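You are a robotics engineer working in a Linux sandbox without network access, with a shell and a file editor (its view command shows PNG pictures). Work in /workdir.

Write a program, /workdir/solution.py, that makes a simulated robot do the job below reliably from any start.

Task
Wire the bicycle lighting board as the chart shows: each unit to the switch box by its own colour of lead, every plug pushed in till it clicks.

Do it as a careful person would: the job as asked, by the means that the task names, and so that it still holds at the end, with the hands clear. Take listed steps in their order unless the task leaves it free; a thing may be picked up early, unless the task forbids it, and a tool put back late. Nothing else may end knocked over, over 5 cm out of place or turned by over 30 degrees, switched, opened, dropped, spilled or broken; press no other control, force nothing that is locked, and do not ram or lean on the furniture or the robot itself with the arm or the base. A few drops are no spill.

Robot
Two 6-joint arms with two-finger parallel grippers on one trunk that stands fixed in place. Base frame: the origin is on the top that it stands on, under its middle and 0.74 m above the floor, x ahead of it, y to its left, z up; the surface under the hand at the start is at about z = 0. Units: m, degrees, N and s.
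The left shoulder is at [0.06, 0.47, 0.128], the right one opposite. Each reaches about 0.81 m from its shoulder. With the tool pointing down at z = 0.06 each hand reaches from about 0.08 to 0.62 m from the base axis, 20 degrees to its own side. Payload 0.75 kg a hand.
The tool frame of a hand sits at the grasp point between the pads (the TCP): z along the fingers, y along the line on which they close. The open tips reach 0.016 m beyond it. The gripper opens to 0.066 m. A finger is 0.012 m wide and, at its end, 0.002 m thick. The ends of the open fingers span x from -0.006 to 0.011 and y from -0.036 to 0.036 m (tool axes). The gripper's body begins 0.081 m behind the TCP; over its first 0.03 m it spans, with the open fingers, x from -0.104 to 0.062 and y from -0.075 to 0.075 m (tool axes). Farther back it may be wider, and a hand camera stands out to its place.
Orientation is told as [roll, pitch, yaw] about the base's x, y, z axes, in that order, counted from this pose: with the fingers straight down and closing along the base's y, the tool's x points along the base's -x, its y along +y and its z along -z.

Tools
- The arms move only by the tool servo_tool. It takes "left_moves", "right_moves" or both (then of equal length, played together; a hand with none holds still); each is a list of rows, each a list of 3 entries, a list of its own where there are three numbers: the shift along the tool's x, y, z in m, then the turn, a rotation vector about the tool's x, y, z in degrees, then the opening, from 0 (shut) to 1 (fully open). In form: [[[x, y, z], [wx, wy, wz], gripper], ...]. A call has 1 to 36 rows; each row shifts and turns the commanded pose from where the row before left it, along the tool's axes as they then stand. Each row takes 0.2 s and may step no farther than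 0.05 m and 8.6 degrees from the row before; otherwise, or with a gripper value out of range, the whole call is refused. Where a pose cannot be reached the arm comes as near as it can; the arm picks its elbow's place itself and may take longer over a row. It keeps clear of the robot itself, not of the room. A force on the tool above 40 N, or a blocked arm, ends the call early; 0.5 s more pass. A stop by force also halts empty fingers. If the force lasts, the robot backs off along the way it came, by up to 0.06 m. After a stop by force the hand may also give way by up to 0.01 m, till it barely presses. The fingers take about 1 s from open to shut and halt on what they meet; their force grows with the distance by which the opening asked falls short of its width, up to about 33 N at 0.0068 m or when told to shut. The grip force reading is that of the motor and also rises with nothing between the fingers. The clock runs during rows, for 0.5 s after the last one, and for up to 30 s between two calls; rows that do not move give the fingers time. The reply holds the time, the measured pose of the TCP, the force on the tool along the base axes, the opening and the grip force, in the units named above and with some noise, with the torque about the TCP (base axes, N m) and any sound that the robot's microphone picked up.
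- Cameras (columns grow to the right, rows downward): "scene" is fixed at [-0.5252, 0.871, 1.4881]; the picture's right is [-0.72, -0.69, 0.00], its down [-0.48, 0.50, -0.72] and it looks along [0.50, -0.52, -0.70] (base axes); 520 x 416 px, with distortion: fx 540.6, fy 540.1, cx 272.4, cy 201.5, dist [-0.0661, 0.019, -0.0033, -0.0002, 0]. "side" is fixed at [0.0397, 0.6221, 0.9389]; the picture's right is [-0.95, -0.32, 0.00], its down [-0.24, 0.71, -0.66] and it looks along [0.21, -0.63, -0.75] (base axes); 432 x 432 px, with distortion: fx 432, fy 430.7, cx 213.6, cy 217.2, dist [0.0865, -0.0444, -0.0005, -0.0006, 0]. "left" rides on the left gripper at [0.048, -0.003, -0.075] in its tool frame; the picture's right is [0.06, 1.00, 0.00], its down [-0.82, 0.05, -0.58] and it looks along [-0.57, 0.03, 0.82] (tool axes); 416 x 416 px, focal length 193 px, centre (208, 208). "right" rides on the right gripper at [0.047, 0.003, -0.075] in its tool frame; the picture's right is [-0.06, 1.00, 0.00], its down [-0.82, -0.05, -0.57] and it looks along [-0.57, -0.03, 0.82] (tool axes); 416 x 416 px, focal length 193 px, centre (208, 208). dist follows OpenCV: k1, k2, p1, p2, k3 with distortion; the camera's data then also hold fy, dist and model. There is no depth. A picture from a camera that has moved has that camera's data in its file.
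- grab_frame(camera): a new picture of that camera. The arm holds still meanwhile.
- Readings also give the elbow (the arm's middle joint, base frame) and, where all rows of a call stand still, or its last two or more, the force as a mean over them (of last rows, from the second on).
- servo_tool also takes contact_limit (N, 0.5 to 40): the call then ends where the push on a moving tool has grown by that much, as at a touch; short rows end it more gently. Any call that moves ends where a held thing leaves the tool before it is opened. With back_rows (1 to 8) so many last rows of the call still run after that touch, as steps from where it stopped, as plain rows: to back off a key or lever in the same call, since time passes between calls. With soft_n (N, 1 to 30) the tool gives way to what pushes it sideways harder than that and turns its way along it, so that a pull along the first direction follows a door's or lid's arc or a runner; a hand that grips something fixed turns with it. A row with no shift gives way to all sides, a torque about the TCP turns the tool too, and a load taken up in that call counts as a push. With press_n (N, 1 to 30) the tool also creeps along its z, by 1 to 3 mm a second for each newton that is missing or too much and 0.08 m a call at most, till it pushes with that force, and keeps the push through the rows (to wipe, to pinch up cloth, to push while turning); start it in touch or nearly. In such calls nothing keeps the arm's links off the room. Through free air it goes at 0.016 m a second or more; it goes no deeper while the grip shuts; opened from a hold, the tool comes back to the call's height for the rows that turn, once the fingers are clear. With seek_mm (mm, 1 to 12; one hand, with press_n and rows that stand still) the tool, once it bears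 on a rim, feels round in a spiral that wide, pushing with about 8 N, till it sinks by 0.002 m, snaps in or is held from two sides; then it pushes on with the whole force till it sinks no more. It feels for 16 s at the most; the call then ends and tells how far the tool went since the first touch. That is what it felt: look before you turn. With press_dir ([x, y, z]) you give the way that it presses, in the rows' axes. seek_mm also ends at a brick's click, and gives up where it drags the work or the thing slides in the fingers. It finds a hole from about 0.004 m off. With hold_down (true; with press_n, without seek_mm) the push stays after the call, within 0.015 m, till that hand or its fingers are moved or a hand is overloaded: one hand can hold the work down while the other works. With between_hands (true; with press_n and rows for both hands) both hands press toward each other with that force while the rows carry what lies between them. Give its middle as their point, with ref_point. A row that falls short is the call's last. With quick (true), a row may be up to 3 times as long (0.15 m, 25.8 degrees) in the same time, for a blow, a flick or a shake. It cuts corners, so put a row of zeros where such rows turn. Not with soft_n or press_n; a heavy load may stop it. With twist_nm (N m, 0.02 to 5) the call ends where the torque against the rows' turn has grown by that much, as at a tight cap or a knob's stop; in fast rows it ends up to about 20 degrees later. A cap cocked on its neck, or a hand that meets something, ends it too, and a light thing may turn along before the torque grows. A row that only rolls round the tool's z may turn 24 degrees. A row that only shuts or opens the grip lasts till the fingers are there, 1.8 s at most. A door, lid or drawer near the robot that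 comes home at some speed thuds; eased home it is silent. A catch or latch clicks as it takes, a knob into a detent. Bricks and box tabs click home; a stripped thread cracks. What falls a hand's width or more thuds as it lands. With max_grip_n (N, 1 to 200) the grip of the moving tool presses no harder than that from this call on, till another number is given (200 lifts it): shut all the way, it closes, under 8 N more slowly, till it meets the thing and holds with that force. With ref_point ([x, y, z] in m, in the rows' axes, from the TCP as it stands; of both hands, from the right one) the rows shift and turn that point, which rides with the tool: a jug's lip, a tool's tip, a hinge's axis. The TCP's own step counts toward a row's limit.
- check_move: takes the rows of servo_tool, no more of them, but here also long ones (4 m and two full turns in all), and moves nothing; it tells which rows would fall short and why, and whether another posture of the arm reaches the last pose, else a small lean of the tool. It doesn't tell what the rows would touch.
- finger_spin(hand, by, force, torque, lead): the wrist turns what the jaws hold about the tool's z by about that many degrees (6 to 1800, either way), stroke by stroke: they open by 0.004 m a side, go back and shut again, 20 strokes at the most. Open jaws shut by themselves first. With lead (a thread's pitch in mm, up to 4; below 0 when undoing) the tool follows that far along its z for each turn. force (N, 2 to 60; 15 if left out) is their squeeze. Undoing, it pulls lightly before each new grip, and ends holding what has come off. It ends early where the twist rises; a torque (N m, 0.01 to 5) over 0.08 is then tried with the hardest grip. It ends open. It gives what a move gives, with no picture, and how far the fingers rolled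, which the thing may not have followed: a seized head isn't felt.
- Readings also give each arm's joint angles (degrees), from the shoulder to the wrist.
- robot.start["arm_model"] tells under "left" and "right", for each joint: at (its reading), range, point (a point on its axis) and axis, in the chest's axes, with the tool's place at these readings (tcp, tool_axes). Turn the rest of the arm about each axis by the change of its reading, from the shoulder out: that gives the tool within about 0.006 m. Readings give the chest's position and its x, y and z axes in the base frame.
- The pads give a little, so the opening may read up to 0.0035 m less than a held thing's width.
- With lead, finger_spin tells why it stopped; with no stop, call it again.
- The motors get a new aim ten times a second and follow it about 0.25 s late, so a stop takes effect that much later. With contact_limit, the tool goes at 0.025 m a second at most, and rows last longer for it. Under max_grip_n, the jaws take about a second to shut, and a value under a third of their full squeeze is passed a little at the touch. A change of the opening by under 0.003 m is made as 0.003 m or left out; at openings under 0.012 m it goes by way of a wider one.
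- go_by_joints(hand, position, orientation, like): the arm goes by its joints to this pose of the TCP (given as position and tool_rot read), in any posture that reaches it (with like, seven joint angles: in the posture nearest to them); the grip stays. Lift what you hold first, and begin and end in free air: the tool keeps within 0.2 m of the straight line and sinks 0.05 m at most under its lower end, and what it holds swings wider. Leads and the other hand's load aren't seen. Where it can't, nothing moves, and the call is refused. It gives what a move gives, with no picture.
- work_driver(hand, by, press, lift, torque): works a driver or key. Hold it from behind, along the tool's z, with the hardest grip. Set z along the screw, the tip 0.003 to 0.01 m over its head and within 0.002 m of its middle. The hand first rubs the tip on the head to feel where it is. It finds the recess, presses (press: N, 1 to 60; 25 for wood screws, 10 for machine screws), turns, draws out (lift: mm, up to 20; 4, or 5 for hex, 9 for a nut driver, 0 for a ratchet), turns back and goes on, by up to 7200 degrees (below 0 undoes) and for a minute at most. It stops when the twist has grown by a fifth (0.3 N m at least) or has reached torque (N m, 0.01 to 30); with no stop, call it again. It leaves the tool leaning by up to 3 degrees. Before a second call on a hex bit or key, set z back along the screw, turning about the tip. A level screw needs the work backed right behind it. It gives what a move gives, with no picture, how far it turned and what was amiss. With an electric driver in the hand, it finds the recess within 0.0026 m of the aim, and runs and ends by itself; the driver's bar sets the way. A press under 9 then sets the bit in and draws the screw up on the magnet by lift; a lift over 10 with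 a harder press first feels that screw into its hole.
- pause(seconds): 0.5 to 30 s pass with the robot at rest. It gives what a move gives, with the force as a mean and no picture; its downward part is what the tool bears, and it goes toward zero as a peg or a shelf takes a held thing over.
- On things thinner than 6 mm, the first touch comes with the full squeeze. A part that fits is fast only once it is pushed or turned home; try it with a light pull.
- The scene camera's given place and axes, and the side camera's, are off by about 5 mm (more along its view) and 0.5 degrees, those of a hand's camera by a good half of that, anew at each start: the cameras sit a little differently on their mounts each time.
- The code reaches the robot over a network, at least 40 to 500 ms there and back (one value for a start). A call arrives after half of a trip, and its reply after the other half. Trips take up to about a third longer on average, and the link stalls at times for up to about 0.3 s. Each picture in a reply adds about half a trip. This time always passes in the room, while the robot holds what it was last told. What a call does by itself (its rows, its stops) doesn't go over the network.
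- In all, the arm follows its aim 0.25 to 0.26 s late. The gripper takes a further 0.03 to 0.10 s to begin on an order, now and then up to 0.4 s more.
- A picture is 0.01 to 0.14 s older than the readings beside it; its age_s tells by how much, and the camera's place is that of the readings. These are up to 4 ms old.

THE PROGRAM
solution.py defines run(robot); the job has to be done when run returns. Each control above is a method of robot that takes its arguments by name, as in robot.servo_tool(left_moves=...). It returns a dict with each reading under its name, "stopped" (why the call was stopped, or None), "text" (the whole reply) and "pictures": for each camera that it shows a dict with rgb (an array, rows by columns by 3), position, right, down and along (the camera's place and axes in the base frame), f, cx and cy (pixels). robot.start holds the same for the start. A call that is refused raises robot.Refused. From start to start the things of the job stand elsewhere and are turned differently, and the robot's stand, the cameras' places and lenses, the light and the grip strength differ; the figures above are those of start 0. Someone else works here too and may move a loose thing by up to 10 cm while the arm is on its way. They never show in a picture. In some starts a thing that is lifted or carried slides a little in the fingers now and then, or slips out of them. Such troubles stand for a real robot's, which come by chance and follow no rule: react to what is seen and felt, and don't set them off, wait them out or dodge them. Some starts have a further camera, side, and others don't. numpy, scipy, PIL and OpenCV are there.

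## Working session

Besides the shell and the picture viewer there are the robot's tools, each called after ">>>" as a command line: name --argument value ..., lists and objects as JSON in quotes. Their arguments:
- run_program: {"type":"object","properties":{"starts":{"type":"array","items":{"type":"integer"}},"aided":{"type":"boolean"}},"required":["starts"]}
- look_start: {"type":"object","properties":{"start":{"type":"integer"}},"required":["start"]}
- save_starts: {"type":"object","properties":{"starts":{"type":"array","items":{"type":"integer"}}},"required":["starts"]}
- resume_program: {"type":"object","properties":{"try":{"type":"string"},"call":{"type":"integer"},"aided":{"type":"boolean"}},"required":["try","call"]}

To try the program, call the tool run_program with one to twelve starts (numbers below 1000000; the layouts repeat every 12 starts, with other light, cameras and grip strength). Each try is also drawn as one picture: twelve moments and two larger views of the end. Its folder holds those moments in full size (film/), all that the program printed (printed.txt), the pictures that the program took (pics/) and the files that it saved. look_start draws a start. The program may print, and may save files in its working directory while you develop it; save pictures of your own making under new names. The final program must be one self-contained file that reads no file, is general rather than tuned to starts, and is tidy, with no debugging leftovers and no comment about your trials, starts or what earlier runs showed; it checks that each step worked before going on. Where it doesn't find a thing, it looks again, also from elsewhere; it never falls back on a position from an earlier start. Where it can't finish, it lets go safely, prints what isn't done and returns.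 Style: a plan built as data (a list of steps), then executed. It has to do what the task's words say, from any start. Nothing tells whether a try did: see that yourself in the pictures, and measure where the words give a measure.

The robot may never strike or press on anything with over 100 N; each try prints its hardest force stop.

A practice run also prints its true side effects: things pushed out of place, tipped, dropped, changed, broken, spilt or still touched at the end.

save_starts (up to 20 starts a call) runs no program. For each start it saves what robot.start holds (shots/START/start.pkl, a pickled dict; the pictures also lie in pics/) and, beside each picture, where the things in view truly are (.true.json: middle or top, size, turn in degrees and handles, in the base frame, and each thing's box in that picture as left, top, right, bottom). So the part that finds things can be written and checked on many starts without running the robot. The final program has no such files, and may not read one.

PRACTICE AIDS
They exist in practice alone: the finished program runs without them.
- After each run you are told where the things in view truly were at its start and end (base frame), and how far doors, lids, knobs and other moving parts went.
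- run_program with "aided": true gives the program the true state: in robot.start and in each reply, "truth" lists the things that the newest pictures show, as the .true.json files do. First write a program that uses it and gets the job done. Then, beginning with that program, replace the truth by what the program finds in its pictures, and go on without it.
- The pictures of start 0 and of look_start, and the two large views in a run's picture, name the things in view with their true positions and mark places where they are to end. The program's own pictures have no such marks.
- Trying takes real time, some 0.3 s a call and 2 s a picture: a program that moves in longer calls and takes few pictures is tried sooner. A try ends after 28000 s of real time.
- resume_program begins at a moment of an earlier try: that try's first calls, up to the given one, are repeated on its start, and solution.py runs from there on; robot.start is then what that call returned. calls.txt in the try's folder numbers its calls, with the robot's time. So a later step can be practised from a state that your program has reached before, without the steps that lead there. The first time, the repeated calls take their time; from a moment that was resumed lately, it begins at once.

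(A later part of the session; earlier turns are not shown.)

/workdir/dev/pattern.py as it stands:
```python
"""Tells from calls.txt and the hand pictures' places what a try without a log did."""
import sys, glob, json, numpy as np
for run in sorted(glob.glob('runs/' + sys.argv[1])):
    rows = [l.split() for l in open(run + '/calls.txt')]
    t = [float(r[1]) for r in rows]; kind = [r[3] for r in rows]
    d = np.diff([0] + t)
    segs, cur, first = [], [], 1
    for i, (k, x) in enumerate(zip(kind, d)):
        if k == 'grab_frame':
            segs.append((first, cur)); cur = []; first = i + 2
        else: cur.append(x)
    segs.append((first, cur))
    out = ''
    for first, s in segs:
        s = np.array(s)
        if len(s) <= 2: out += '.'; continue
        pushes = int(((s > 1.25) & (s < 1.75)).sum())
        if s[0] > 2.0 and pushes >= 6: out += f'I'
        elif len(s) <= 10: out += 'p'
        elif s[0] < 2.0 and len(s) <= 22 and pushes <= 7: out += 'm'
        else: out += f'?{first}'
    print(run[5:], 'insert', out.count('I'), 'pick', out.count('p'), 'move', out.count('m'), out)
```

>>> run_program --starts '[60000,60013,60026,60039,60052,60065,60078,60091,60104,60117,60130,60143]' --aided false

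```text
start 60000: the program ran to its end; ended at 816 s after 593 calls; force stops 0; side effects: none; picture: runs/033_start60000/film.png
truly, at the start (base frame, m): blue lead middle [0.184, 0.035, 0.004]; blue plug middle [0.279, 0.079, 0.006], turned 98.0 degrees; blue plug middle [0.286, 0.015, 0.006], turned 98.0 degrees; black lead middle [0.263, 0.034, 0.003]; black plug middle [0.367, 0.021, 0.006], turned 65.0 degrees; black plug middle [0.34, -0.037, 0.006], turned 65.0 degrees; white lead middle [0.237, -0.114, 0.003]; white plug middle [0.338, -0.141, 0.006], turned 57.0 degrees; white plug middle [0.303, -0.195, 0.006], turned 57.0 degrees; yellow lead middle [0.202, -0.274, 0.003]; yellow plug middle [0.305, -0.255, 0.006], turned 83.0 degrees; yellow plug middle [0.297, -0.318, 0.006], turned 83.0 degrees; red lead middle [0.26, -0.453, 0.003]; red plug middle [0.359, -0.419, 0.006], turned 91.0 degrees; red plug middle [0.36, -0.483, 0.006], turned 91.0 degrees; thumb lever middle [0.246, 0.386, 0.056], turned to -0.0 degrees (shut 0.0, open 24.0)
truly, at the end (base frame, m): blue lead middle [0.328, -0.298, 0.023]; blue plug middle [0.4, -0.375, 0.045], turned 90.0 degrees; blue plug middle [0.4, -0.191, 0.045], turned 90.0 degrees; black lead middle [0.309, -0.01, 0.021]; black plug middle [0.4, 0.06, 0.044], turned 90.0 degrees; black plug middle [0.4, -0.083, 0.045], turned 90.0 degrees; white lead middle [0.333, -0.342, 0.023]; white plug middle [0.4, -0.445, 0.045], turned 90.0 degrees; white plug middle [0.4, -0.227, 0.045], turned 90.0 degrees; yellow lead middle [0.309, -0.224, 0.022]; yellow plug middle [0.4, -0.155, 0.045], turned 90.0 degrees; yellow plug middle [0.4, -0.3, 0.045], turned 90.0 degrees; red lead middle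 [0.322, -0.053, 0.026]; red plug middle [0.4, -0.119, 0.045], turned 90.0 degrees; red plug middle [0.4, -0.015, 0.045], turned 89.0 degrees; thumb lever middle [0.246, 0.386, 0.056], turned to -0.0 degrees (shut 0.0, open 24.0)
truly, parts that move: thumb lever turns from 0 (shut) to 24 (open) degrees: -0 at the start, -0 to -0 on the way, -0 at the end

start 60013: the program ran to its end; ended at 767 s after 556 calls; force stops 0; side effects: none; picture: runs/033_start60013/film.png
truly, at the start (base frame, m): blue lead middle [0.189, -0.001, 0.003]; blue plug middle [0.282, 0.046, 0.006], turned 99.0 degrees; blue plug middle [0.291, -0.017, 0.006], turned 99.0 degrees; black lead middle [0.186, -0.101, 0.003]; black plug middle [0.282, -0.061, 0.006], turned 99.0 degrees; black plug middle [0.287, -0.124, 0.006], turned 94.0 degrees; white lead middle [0.18, -0.195, 0.003]; white plug middle [0.273, -0.164, 0.006], turned 90.0 degrees; white plug middle [0.286, -0.226, 0.006], turned 87.0 degrees; yellow lead middle [0.233, -0.316, 0.003]; yellow plug middle [0.322, -0.261, 0.006], turned 104.0 degrees; yellow plug middle [0.337, -0.323, 0.006], turned 104.0 degrees; red lead middle [0.271, -0.404, 0.003]; red plug middle [0.374, -0.386, 0.006], turned 82.0 degrees; red plug middle [0.365, -0.449, 0.006], turned 82.0 degrees; bell leaflet middle [0.572, 0.37, 0.133], turned -90.0 degrees
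truly, at the end (base frame, m): blue lead middle [0.33, -0.3, 0.023]; blue plug middle [0.4, -0.375, 0.045], turned 90.0 degrees; blue plug middle [0.4, -0.191, 0.045], turned 90.0 degrees; black lead middle [0.308, -0.01, 0.023]; black plug middle [0.4, 0.06, 0.045], turned 90.0 degrees; black plug middle [0.4, -0.083, 0.045], turned 90.0 degrees; white lead middle [0.333, -0.342, 0.023]; white plug middle [0.4, -0.445, 0.044], turned 89.0 degrees; white plug middle [0.4, -0.227, 0.045], turned 90.0 degrees; yellow lead middle [0.309, -0.224, 0.022]; yellow plug middle [0.4, -0.155, 0.045], turned 90.0 degrees; yellow plug middle [0.4, -0.3, 0.045], turned 89.0 degrees; red lead middle [0.32, -0.058, 0.027]; red plug middle [0.4, -0.119, 0.045], turned 90.0 degrees; red plug middle [0.4, -0.015, 0.045], turned 90.0 degrees; bell leaflet middle [0.572, 0.37, 0.133], turned -90.0 degrees

start 60026: the program ran to its end; ended at 819 s after 550 calls; force stops 0; side effects: none; picture: runs/033_start60026/film.png
truly, at the start (base frame, m): blue lead middle [0.218, 0.015, 0.003]; blue plug middle [0.311, 0.061, 0.006], turned 98.0 degrees; blue plug middle [0.32, -0.002, 0.006], turned 98.0 degrees; black lead middle [0.195, -0.099, 0.003]; black plug middle [0.287, -0.048, 0.006], turned 101.0 degrees; black plug middle [0.299, -0.111, 0.006], turned 101.0 degrees; white lead middle [0.237, -0.214, 0.003]; white plug middle [0.332, -0.17, 0.006], turned 97.0 degrees; white plug middle [0.34, -0.233, 0.006], turned 97.0 degrees; yellow lead middle [0.179, -0.318, 0.003]; yellow plug middle [0.265, -0.259, 0.006], turned 107.0 degrees; yellow plug middle [0.284, -0.321, 0.006], turned 106.0 degrees; red lead middle [0.257, -0.331, 0.004]; red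 plug middle [0.35, -0.283, 0.006], turned 100.0 degrees; red plug middle [0.361, -0.347, 0.006], turned 100.0 degrees; bell leaflet middle [0.572, 0.37, 0.133], turned -90.0 degrees
truly, at the end (base frame, m): blue lead middle [0.328, -0.298, 0.023]; blue plug middle [0.4, -0.375, 0.045], turned 90.0 degrees; blue plug middle [0.4, -0.191, 0.045], turned 90.0 degrees; black lead middle [0.308, -0.01, 0.023]; black plug middle [0.4, 0.06, 0.045], turned 90.0 degrees; black plug middle [0.4, -0.083, 0.045], turned 90.0 degrees; white lead middle [0.323, -0.332, 0.021]; white plug middle [0.4, -0.227, 0.045], turned 90.0 degrees; white plug middle [0.4, -0.445, 0.045], turned 90.0 degrees; yellow lead middle [0.32, -0.228, 0.03]; yellow plug middle [0.4, -0.3, 0.045], turned 90.0 degrees; yellow plug middle [0.4, -0.155, 0.045], turned 90.0 degrees; red lead middle [0.32, -0.058, 0.028]; red plug middle [0.4, -0.119, 0.045], turned 90.0 degrees; red plug middle [0.4, -0.015, 0.045], turned 90.0 degrees; bell leaflet middle [0.572, 0.37, 0.133], turned -90.0 degrees

start 60039: the program ran to its end; ended at 836 s after 598 calls; force stops 0; side effects: none; picture: runs/033_start60039/film.png
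truly, at the start (base frame, m): blue lead middle [0.167, 0.05, 0.003]; blue plug middle [0.27, 0.037, 0.006], turned 65.0 degrees; blue plug middle [0.243, -0.021, 0.006], turned 65.0 degrees; black lead middle [0.268, -0.105, 0.003]; black plug middle [0.362, -0.061, 0.006], turned 97.0 degrees; black plug middle [0.37, -0.124, 0.006], turned 97.0 degrees; white lead middle [0.231, -0.206, 0.003]; white plug middle [0.324, -0.159, 0.006], turned 99.0 degrees; white plug middle [0.334, -0.222, 0.006], turned 99.0 degrees; yellow lead middle [0.193, -0.29, 0.003]; yellow plug middle [0.292, -0.256, 0.006], turned 91.0 degrees; yellow plug middle [0.293, -0.32, 0.006], turned 91.0 degrees; red lead middle [0.265, -0.331, 0.004]; red plug middle [0.364, -0.296, 0.006], turned 93.0 degrees; red plug middle [0.364, -0.36, 0.006], turned 94.0 degrees; bell leaflet middle [0.572, 0.37, 0.133], turned -90.0 degrees
truly, at the end (base frame, m): blue lead middle [0.326, -0.297, 0.022]; blue plug middle [0.4, -0.375, 0.045], turned 90.0 degrees; blue plug middle [0.4, -0.191, 0.045], turned 90.0 degrees; black lead middle [0.308, -0.01, 0.022]; black plug middle [0.4, 0.06, 0.045], turned 90.0 degrees; black plug middle [0.4, -0.083, 0.044], turned 90.0 degrees; white lead middle [0.334, -0.343, 0.023]; white plug middle [0.4, -0.445, 0.045], turned 90.0 degrees; white plug middle [0.4, -0.227, 0.045], turned 90.0 degrees; yellow lead middle [0.309, -0.224, 0.023]; yellow plug middle [0.4, -0.155, 0.045], turned 90.0 degrees; yellow plug middle [0.4, -0.3, 0.045], turned 90.0 degrees; red lead middle [0.32, -0.058, 0.027]; red plug middle [0.4, -0.119, 0.045], turned 90.0 degrees; red plug middle [0.4, -0.015, 0.045], turned 91.0 degrees; bell leaflet middle [0.572, 0.37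, 0.133], turned -90.0 degrees

start 60052: the program ran to its end; ended at 977 s after 565 calls; force stops 0; side effects: none; picture: runs/033_start60052/film.png
truly, at the start (base frame, m): blue lead middle [0.23, 0.017, 0.003]; blue plug middle [0.312, 0.083, 0.006], turned 111.0 degrees; blue plug middle [0.334, 0.023, 0.006], turned 111.0 degrees; black lead middle [0.182, -0.098, 0.003]; black plug middle [0.276, -0.052, 0.006], turned 98.0 degrees; black plug middle [0.285, -0.116, 0.006], turned 97.0 degrees; white lead middle [0.263, -0.162, 0.003]; white plug middle [0.367, -0.147, 0.006], turned 80.0 degrees; white plug middle [0.356, -0.21, 0.006], turned 80.0 degrees; yellow lead middle [0.177, -0.3, 0.003]; yellow plug middle [0.27, -0.255, 0.006], turned 98.0 degrees; yellow plug middle [0.279, -0.318, 0.006], turned 98.0 degrees; red lead middle [0.258, -0.385, 0.003]; red plug middle [0.359, -0.359, 0.006], turned 87.0 degrees; red plug middle [0.355, -0.423, 0.006], turned 87.0 degrees; thumb lever middle [0.246, 0.386, 0.056], turned to -0.0 degrees (shut 0.0, open 24.0)
truly, at the end (base frame, m): blue lead middle [0.33, -0.302, 0.024]; blue plug middle [0.4, -0.375, 0.046], turned 91.0 degrees; blue plug middle [0.4, -0.191, 0.045], turned 90.0 degrees; black lead middle [0.308, -0.01, 0.023]; black plug middle [0.4, 0.06, 0.045], turned 90.0 degrees; black plug middle [0.4, -0.083, 0.044], turned 91.0 degrees; white lead middle [0.333, -0.343, 0.023]; white plug middle [0.4, -0.445, 0.045], turned 90.0 degrees; white plug middle [0.4, -0.227, 0.045], turned 90.0 degrees; yellow lead middle [0.309, -0.225, 0.022]; yellow plug middle [0.4, -0.155, 0.045], turned 90.0 degrees; yellow plug middle [0.4, -0.3, 0.045], turned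 90.0 degrees; red lead middle [0.322, -0.053, 0.026]; red plug middle [0.4, -0.119, 0.045], turned 90.0 degrees; red plug middle [0.4, -0.015, 0.045], turned 90.0 degrees; thumb lever middle [0.246, 0.386, 0.056], turned to -0.0 degrees (shut 0.0, open 24.0)
truly, parts that move: thumb lever turns from 0 (shut) to 24 (open) degrees: -0 at the start, -0 to -0 on the way, -0 at the end

start 60065: the program ran to its end; ended at 981 s after 598 calls; force stops 0; side effects: none; picture: runs/033_start60065/film.png
truly, at the start (base frame, m): blue lead middle [0.204, 0.059, 0.003]; blue plug middle [0.306, 0.041, 0.006], turned 62.0 degrees; blue plug middle [0.276, -0.016, 0.006], turned 62.0 degrees; black lead middle [0.261, -0.098, 0.003]; black plug middle [0.345, -0.036, 0.006], turned 108.0 degrees; black plug middle [0.365, -0.097, 0.006], turned 109.0 degrees; white lead middle [0.19, -0.172, 0.003]; white plug middle [0.292, -0.149, 0.006], turned 86.0 degrees; white plug middle [0.285, -0.212, 0.006], turned 83.0 degrees; yellow lead middle [0.183, -0.287, 0.003]; yellow plug middle [0.279, -0.247, 0.006], turned 95.0 degrees; yellow plug middle [0.284, -0.31, 0.006], turned 95.0 degrees; red lead middle [0.262, -0.431, 0.003]; red plug middle [0.366, -0.424, 0.006], turned 76.0 degrees; red plug middle [0.351, -0.486, 0.006], turned 76.0 degrees; thumb lever middle [0.246, 0.386, 0.056], turned to -0.0 degrees (shut 0.0, open 24.0)
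truly, at the end (base frame, m): blue lead middle [0.33, -0.3, 0.024]; blue plug middle [0.4, -0.375, 0.045], turned 90.0 degrees; blue plug middle [0.4, -0.191, 0.045], turned 91.0 degrees; black lead middle [0.308, -0.011, 0.023]; black plug middle [0.4, 0.06, 0.045], turned 91.0 degrees; black plug middle [0.4, -0.083, 0.045], turned 90.0 degrees; white lead middle [0.332, -0.342, 0.025]; white plug middle [0.4, -0.445, 0.046], turned 92.0 degrees; white plug middle [0.4, -0.227, 0.045], turned 90.0 degrees; yellow lead middle [0.309, -0.225, 0.022]; yellow plug middle [0.4, -0.155, 0.045], turned 90.0 degrees; yellow plug middle [0.4, -0.3, 0.045], turned 90.0 degrees; red lead middle [0.323, -0.053, 0.026]; red plug middle [0.4, -0.119, 0.045], turned 90.0 degrees; red plug middle [0.4, -0.015, 0.045], turned 89.0 degrees; thumb lever middle [0.246, 0.386, 0.056], turned to -0.0 degrees (shut 0.0, open 24.0)
truly, parts that move: thumb lever turns from 0 (shut) to 24 (open) degrees: -0 at the start, -0 to -0 on the way, -0 at the end

start 60078: the program ran to its end; ended at 1096 s after 655 calls; force stops 0; side effects: none; picture: runs/033_start60078/film.png
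truly, at the start (base frame, m): blue lead middle [0.215, 0.1, 0.003]; blue plug middle [0.319, 0.093, 0.006], turned 68.0 degrees; blue plug middle [0.295, 0.033, 0.006], turned 68.0 degrees; black lead middle [0.217, -0.078, 0.003]; black plug middle [0.315, -0.043, 0.006], turned 92.0 degrees; black plug middle [0.317, -0.107, 0.006], turned 92.0 degrees; white lead middle [0.234, -0.181, 0.003]; white plug middle [0.335, -0.155, 0.006], turned 86.0 degrees; white plug middle [0.331, -0.219, 0.006], turned 86.0 degrees; yellow lead middle [0.213, -0.263, 0.003]; yellow plug middle [0.317, -0.263, 0.006], turned 72.0 degrees; yellow plug middle [0.297, -0.324, 0.006], turned 72.0 degrees; red lead middle [0.275, -0.422, 0.003]; red plug middle [0.375, -0.394, 0.006], turned 88.0 degrees; red plug middle [0.373, -0.458, 0.006], turned 88.0 degrees; thumb lever middle [0.246, 0.386, 0.056], turned to -0.0 degrees (shut 0.0, open 24.0)
truly, at the end (base frame, m): blue lead middle [0.326, -0.296, 0.024]; blue plug middle [0.4, -0.375, 0.045], turned 90.0 degrees; blue plug middle [0.4, -0.191, 0.045], turned 90.0 degrees; black lead middle [0.312, 0.003, 0.024]; black plug middle [0.4, 0.06, 0.045], turned 91.0 degrees; black plug middle [0.4, -0.083, 0.045], turned 90.0 degrees; white lead middle [0.331, -0.341, 0.024]; white plug middle [0.4, -0.445, 0.045], turned 90.0 degrees; white plug middle [0.4, -0.227, 0.045], turned 90.0 degrees; yellow lead middle [0.309, -0.224, 0.023]; yellow plug middle [0.4, -0.155, 0.045], turned 90.0 degrees; yellow plug middle [0.4, -0.3, 0.045], turned 90.0 degrees; red lead middle [0.324, -0.056, 0.024]; red plug middle [0.4, -0.119, 0.045], turned 90.0 degrees; red plug middle [0.4, -0.015, 0.045], turned 90.0 degrees; thumb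 lever middle [0.246, 0.386, 0.056], turned to -0.0 degrees (shut 0.0, open 24.0)
truly, parts that move: thumb lever turns from 0 (shut) to 24 (open) degrees: -0 at the start, -0 to -0 on the way, -0 at the end

start 60091: the program ran to its end; ended at 832 s after 609 calls; force stops 0; side effects: none; picture: runs/033_start60091/film.png
truly, at the start (base frame, m): blue lead middle [0.282, 0.092, 0.003]; blue plug middle [0.384, 0.07, 0.006], turned 60.0 degrees; blue plug middle [0.352, 0.015, 0.006], turned 60.0 degrees; black lead middle [0.241, -0.037, 0.003]; black plug middle [0.342, -0.064, 0.006], turned 57.0 degrees; black plug middle [0.307, -0.118, 0.006], turned 57.0 degrees; white lead middle [0.325, -0.191, 0.003]; white plug middle [0.424, -0.158, 0.006], turned 90.0 degrees; white plug middle [0.424, -0.222, 0.006], turned 90.0 degrees; yellow lead middle [0.215, -0.181, 0.003]; yellow plug middle [0.318, -0.193, 0.006], turned 65.0 degrees; yellow plug middle [0.291, -0.252, 0.006], turned 65.0 degrees; red lead middle [0.278, -0.404, 0.003]; red plug middle [0.382, -0.404, 0.006], turned 72.0 degrees; red plug middle [0.363, -0.465, 0.006], turned 72.0 degrees; thumb lever middle [0.296, 0.386, 0.056], turned to -0.0 degrees (shut 0.0, open 24.0)
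truly, at the end (base frame, m): blue lead middle [0.374, -0.299, 0.026]; blue plug middle [0.45, -0.375, 0.044], turned 89.0 degrees; blue plug middle [0.45, -0.191, 0.045], turned 90.0 degrees; black lead middle [0.358, -0.009, 0.023]; black plug middle [0.45, 0.06, 0.045], turned 90.0 degrees; black plug middle [0.45, -0.083, 0.045], turned 90.0 degrees; white lead middle [0.388, -0.339, 0.026]; white plug middle [0.45, -0.445, 0.045], turned 90.0 degrees; white plug middle [0.45, -0.227, 0.045], turned 90.0 degrees; yellow lead middle [0.359, -0.228, 0.021]; yellow plug middle [0.45, -0.155, 0.045], turned 90.0 degrees; yellow plug middle [0.45, -0.3, 0.045], turned 90.0 degrees; red lead middle [0.371, -0.054, 0.026]; red plug middle [0.45, -0.119, 0.045], turned 90.0 degrees; red plug middle [0.45, -0.015, 0.044], turned 91.0 degrees; thumb lever middle [0.296, 0.386, 0.056], turned to -0.0 degrees (shut 0.0, open 24.0)
truly, parts that move: thumb lever turns from 0 (shut) to 24 (open) degrees: -0 at the start, -0 to -0 on the way, -0 at the end

start 60104: the program ran to its end; ended at 1039 s after 715 calls; force stops 0; side effects: none; picture: runs/033_start60104/film.png
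truly, at the start (base frame, m): blue lead middle [0.133, -0.02, 0.003]; blue plug middle [0.235, -0.001, 0.006], turned 83.0 degrees; blue plug middle [0.228, -0.064, 0.006], turned 83.0 degrees; black lead middle [0.247, -0.075, 0.003]; black plug middle [0.343, -0.035, 0.006], turned 94.0 degrees; black plug middle [0.348, -0.099, 0.006], turned 94.0 degrees; white lead middle [0.265, -0.171, 0.003]; white plug middle [0.367, -0.147, 0.006], turned 85.0 degrees; white plug middle [0.362, -0.211, 0.006], turned 85.0 degrees; yellow lead middle [0.176, -0.316, 0.003]; yellow plug middle [0.259, -0.253, 0.006], turned 110.0 degrees; yellow plug middle [0.281, -0.313, 0.006], turned 110.0 degrees; red lead middle [0.255, -0.452, 0.003]; red plug middle [0.327, -0.376, 0.006], turned 118.0 degrees; red plug middle [0.358, -0.433, 0.006], turned 118.0 degrees; bell leaflet middle [0.572, 0.37, 0.133], turned -90.0 degrees
truly, at the end (base frame, m): blue lead middle [0.324, -0.295, 0.023]; blue plug middle [0.4, -0.375, 0.045], turned 90.0 degrees; blue plug middle [0.4, -0.191, 0.045], turned 90.0 degrees; black lead middle [0.308, -0.01, 0.024]; black plug middle [0.4, 0.06, 0.045], turned 90.0 degrees; black plug middle [0.4, -0.083, 0.045], turned 91.0 degrees; white lead middle [0.328, -0.34, 0.025]; white plug middle [0.4, -0.445, 0.045], turned 90.0 degrees; white plug middle [0.4, -0.227, 0.045], turned 90.0 degrees; yellow lead middle [0.309, -0.225, 0.022]; yellow plug middle [0.4, -0.155, 0.044], turned 90.0 degrees; yellow plug middle [0.4, -0.3, 0.045], turned 90.0 degrees; red lead middle [0.32, -0.058, 0.026]; red plug middle [0.4, -0.119, 0.044], turned 90.0 degrees; red plug middle [0.4, -0.015, 0.045], turned 90.0 degrees; bell leaflet middle [0.572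, 0.37, 0.133], turned -90.0 degrees

start 60117: the program ran to its end; ended at 859 s after 583 calls; force stops 0; side effects: none; picture: runs/033_start60117/film.png
truly, at the start (base frame, m): blue lead middle [0.32, 0.067, 0.003]; blue plug middle [0.42, 0.095, 0.006], turned 88.0 degrees; blue plug middle [0.417, 0.031, 0.006], turned 88.0 degrees; black lead middle [0.268, -0.031, 0.003]; black plug middle [0.37, -0.051, 0.006], turned 61.0 degrees; black plug middle [0.339, -0.107, 0.006], turned 61.0 degrees; white lead middle [0.309, -0.17, 0.004]; white plug middle [0.409, -0.139, 0.006], turned 85.0 degrees; white plug middle [0.403, -0.203, 0.006], turned 85.0 degrees; yellow lead middle [0.25, -0.262, 0.004]; yellow plug middle [0.331, -0.195, 0.006], turned 114.0 degrees; yellow plug middle [0.353, -0.255, 0.006], turned 108.0 degrees; red lead middle [0.3, -0.323, 0.003]; red plug middle [0.404, -0.323, 0.006], turned 72.0 degrees; red plug middle [0.385, -0.384, 0.006], turned 72.0 degrees; thumb lever middle [0.296, 0.386, 0.056], turned to -0.0 degrees (shut 0.0, open 24.0)
truly, at the end (base frame, m): blue lead middle [0.371, -0.291, 0.026]; blue plug middle [0.45, -0.375, 0.045], turned 90.0 degrees; blue plug middle [0.45, -0.191, 0.045], turned 90.0 degrees; black lead middle [0.359, -0.004, 0.025]; black plug middle [0.45, 0.06, 0.045], turned 90.0 degrees; black plug middle [0.45, -0.083, 0.044], turned 90.0 degrees; white lead middle [0.385, -0.335, 0.025]; white plug middle [0.45, -0.445, 0.045], turned 90.0 degrees; white plug middle [0.45, -0.227, 0.045], turned 90.0 degrees; yellow lead middle [0.366, -0.249, 0.023]; yellow plug middle [0.45, -0.155, 0.045], turned 90.0 degrees; yellow plug middle [0.45, -0.3, 0.045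], turned 90.0 degrees; red lead middle [0.369, -0.067, 0.025]; red plug middle [0.45, -0.119, 0.045], turned 90.0 degrees; red plug middle [0.45, -0.015, 0.045], turned 90.0 degrees; thumb lever middle [0.296, 0.386, 0.056], turned to -0.0 degrees (shut 0.0, open 24.0)
truly, parts that move: thumb lever turns from 0 (shut) to 24 (open) degrees: -0 at the start, -0 to -0 on the way, -0 at the end

start 60130: the program ran to its end; ended at 896 s after 646 calls; force stops 0; side effects: none; picture: runs/033_start60130/film.png
truly, at the start (base frame, m): blue lead middle [0.161, -0.03, 0.003]; blue plug middle [0.263, -0.011, 0.006], turned 83.0 degrees; blue plug middle [0.255, -0.074, 0.006], turned 83.0 degrees; black lead middle [0.255, -0.093, 0.003]; black plug middle [0.346, -0.042, 0.006], turned 102.0 degrees; black plug middle [0.358, -0.104, 0.006], turned 100.0 degrees; white lead middle [0.253, -0.158, 0.004]; white plug middle [0.357, -0.168, 0.006], turned 70.0 degrees; white plug middle [0.333, -0.226, 0.006], turned 65.0 degrees; yellow lead middle [0.195, -0.315, 0.003]; yellow plug middle [0.295, -0.284, 0.006], turned 89.0 degrees; yellow plug middle [0.294, -0.348, 0.006], turned 89.0 degrees; red lead middle [0.261, -0.485, 0.003]; red plug middle [0.329, -0.406, 0.006], turned 122.0 degrees; red plug middle [0.362, -0.461, 0.006], turned 122.0 degrees; thumb lever middle [0.246, 0.386, 0.056], turned to -0.0 degrees (shut 0.0, open 24.0)
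truly, at the end (base frame, m): blue lead middle [0.324, -0.282, 0.021]; blue plug middle [0.4, -0.375, 0.045], turned 90.0 degrees; blue plug middle [0.4, -0.191, 0.045], turned 90.0 degrees; black lead middle [0.308, -0.01, 0.022]; black plug middle [0.4, 0.06, 0.045], turned 90.0 degrees; black plug middle [0.4, -0.083, 0.044], turned 91.0 degrees; white lead middle [0.331, -0.344, 0.028]; white plug middle [0.4, -0.445, 0.045], turned 90.0 degrees; white plug middle [0.4, -0.227, 0.045], turned 90.0 degrees; yellow lead middle [0.309, -0.226, 0.024]; yellow plug middle [0.4, -0.155, 0.045], turned 90.0 degrees; yellow plug middle [0.4, -0.3, 0.045], turned 90.0 degrees; red lead middle [0.322, -0.053, 0.025]; red plug middle [0.4, -0.119, 0.045], turned 90.0 degrees; red plug middle [0.4, -0.015, 0.045], turned 90.0 degrees; thumb lever middle [0.246, 0.386, 0.056], turned to -0.0 degrees (shut 0.0, open 24.0)
truly, parts that move: thumb lever turns from 0 (shut) to 24 (open) degrees: -0 at the start, -0 to -0 on the way, -0 at the end

start 60143: the program ran to its end; ended at 871 s after 616 calls; force stops 0; side effects: none; picture: runs/033_start60143/film.png
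truly, at the start (base frame, m): blue lead middle [0.215, 0.018, 0.003]; blue plug middle [0.293, 0.087, 0.006], turned 114.0 degrees; blue plug middle [0.319, 0.028, 0.006], turned 114.0 degrees; black lead middle [0.244, -0.106, 0.003]; black plug middle [0.332, -0.049, 0.006], turned 105.0 degrees; black plug middle [0.348, -0.111, 0.006], turned 105.0 degrees; white lead middle [0.192, -0.183, 0.003]; white plug middle [0.293, -0.158, 0.006], turned 88.0 degrees; white plug middle [0.289, -0.222, 0.006], turned 86.0 degrees; yellow lead middle [0.273, -0.315, 0.003]; yellow plug middle [0.373, -0.284, 0.006], turned 89.0 degrees; yellow plug middle [0.372, -0.348, 0.006], turned 89.0 degrees; red lead middle [0.258, -0.468, 0.003]; red plug middle [0.351, -0.421, 0.006], turned 98.0 degrees; red plug middle [0.36, -0.485, 0.006], turned 98.0 degrees; thumb lever middle [0.246, 0.386, 0.056], turned to -0.0 degrees (shut 0.0, open 24.0)
truly, at the end (base frame, m): blue lead middle [0.326, -0.297, 0.022]; blue plug middle [0.4, -0.375, 0.044], turned 90.0 degrees; blue plug middle [0.4, -0.191, 0.045], turned 90.0 degrees; black lead middle [0.309, -0.004, 0.025]; black plug middle [0.4, 0.06, 0.045], turned 90.0 degrees; black plug middle [0.4, -0.083, 0.045], turned 90.0 degrees; white lead middle [0.333, -0.342, 0.023]; white plug middle [0.4, -0.445, 0.044], turned 90.0 degrees; white plug middle [0.4, -0.227, 0.045], turned 90.0 degrees; yellow lead middle [0.31, -0.225, 0.023]; yellow plug middle [0.4, -0.155, 0.045], turned 89.0 degrees; yellow plug middle [0.4, -0.3, 0.045], turned 90.0 degrees; red lead middle [0.323, -0.056, 0.024]; red plug middle [0.4, -0.119, 0.045], turned 90.0 degrees; red plug middle [0.4, -0.015, 0.045], turned 90.0 degrees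; thumb lever middle [0.246, 0.386, 0.056], turned to -0.0 degrees (shut 0.0, open 24.0)
truly, parts that move: thumb lever turns from 0 (shut) to 24 (open) degrees: -0 at the start, -0 to -0 on the way, -0 at the end
```

```bash
cd /workdir; for r in runs/033_*; do echo "$r: [$(cat $r/printed.txt | tr '\n' ' ' | cut -c1-200)] $(cmp $r/solution.py solution.py && echo same)"; done; python3 dev/pattern.py '033_*'; grep -nE "^\s*(log|note)\(|trace|open\(|pickle" solution.py; awk 'length>120' solution.py | wc -l
```

```text
runs/033_start60000: [] same
runs/033_start60013: [] same
runs/033_start60026: [] same
runs/033_start60039: [] same
runs/033_start60052: [] same
runs/033_start60065: [] same
runs/033_start60078: [] same
runs/033_start60091: [] same
runs/033_start60104: [] same
runs/033_start60117: [] same
runs/033_start60130: [] same
runs/033_start60143: [] same
033_start60000 insert 10 pick 10 move 5 ..................m.m.......p.I...p.I.......m.m.......p.I.......p.I.......m.......p.I....p.I.......p.I....p.I.......p.I....p.I...
033_start60013 insert 10 pick 10 move 4 ..................m.m.......p.I....p.I.......p.I..p.I.......m.m.......p.I..p.I.......p.I....p.I.......p.I....p.I...
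033_start60026 insert 10 pick 10 move 3 ..................m.m.......p.I...p.I.......p.I..p.I.......?254.m.......p.I..p.I.......p.I....p.I.......p.I....p.I...
033_start60039 insert 10 pick 10 move 5 ..................m.m.......p.I...p.I.......m.......m.......p.I..p.I.......m.......p.I..p.I.......p.I....p.I...........p.I....p.I...
033_start60052 insert 11 pick 9 move 0 ..................?36.?57.......p.I....p.I.......?173.......p.I..p.I.......?287.......I.I....p.I.......p.I....p.I.......p.I....p.I...
033_start60065 insert 10 pick 10 move 1 ..................?36........m.......p.I...p.I.......?188.......p.I.......p.I.......?313.......p.I....p.I.......p.I....p.I.......p.I....p.I...
033_start60078 insert 13 pick 8 move 0 ..................I.?57.?78.......?111.......?144.......p.I..p.I.......?259.......p.I.......p.I.......I.I....p.I.......p.I....?509.p.I.......I.I....p.I...
033_start60091 insert 10 pick 10 move 6 ..................m.m.......p.I....p.I.......m.......p.I.......p.I.......m.m.......p.I....m.p.I.......p.I....p.I.......p.I....p.I...
033_start60104 insert 10 pick 10 move 7 ..................m.m.......p.I....p.I.......m.m.......m.......m.......p.I...p.I.......?399.......m.......p.I..p.I.......p.I....p.I.......p.I....p.I...
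033_start60117 insert 10 pick 10 move 5 ..................m.m.m.......p.I..p.I.......m........p.I.....p.I.......p.I....p.I.......p.I...p.I.......p.I.....m.p.I...
033_start60130 insert 10 pick 10 move 6 ..................m........m.m.......p.I...p.I.......m.......m.......p.I.......p.I.......m.......p.I.......p.I.......p.I....p.I.......p.I....p.I...
033_start60143 insert 10 pick 10 move 6 ..................m.m.m.m.......p.I.......p.I.......m.......p.I..p.I.......p.I....p.I.......p.I....m.p.I.......p.I....p.I...
0
```

View /workdir/runs/033_start60104/film.png

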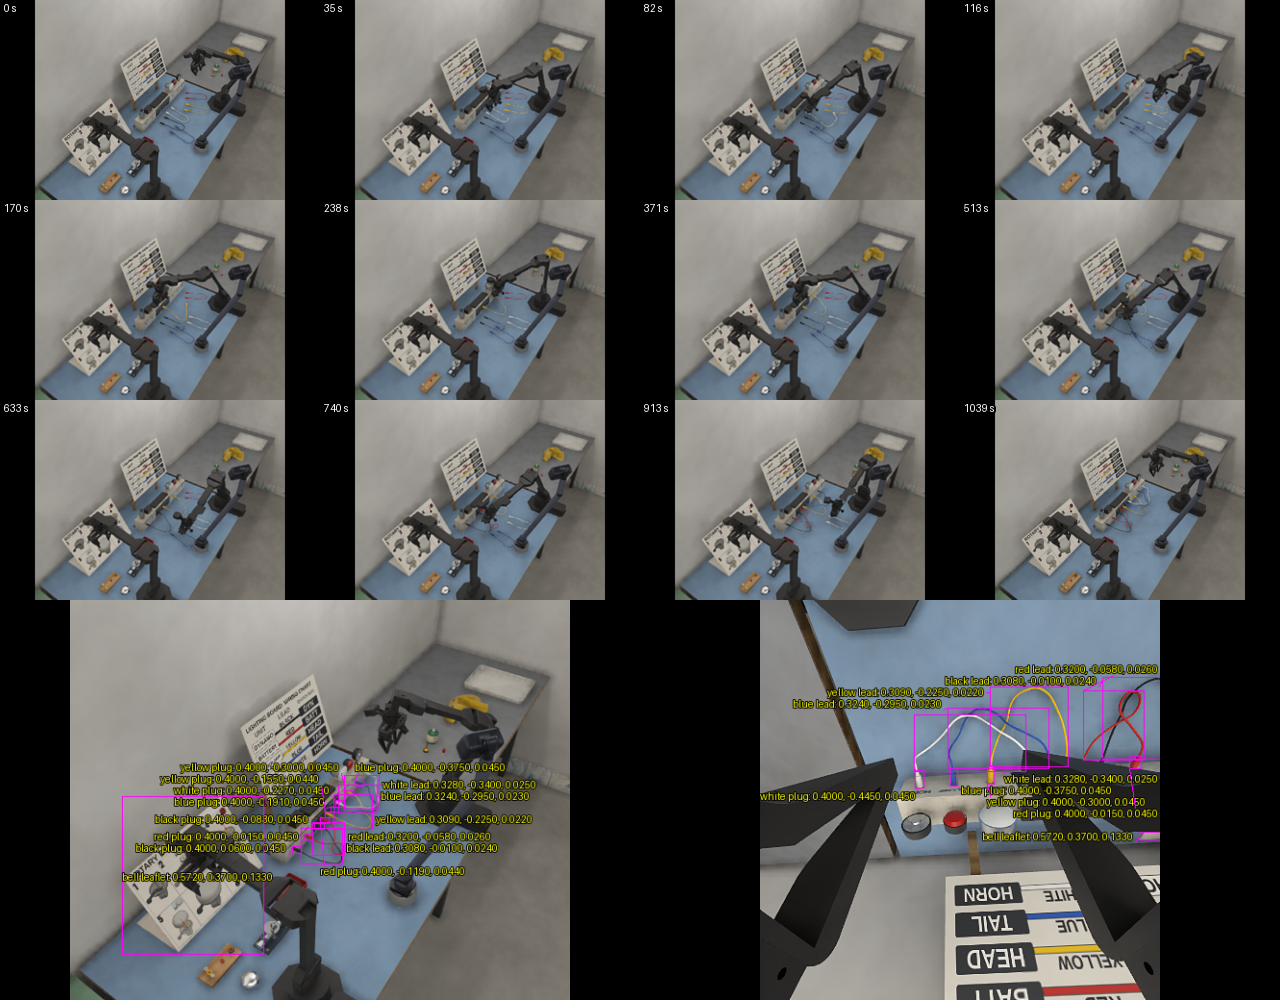

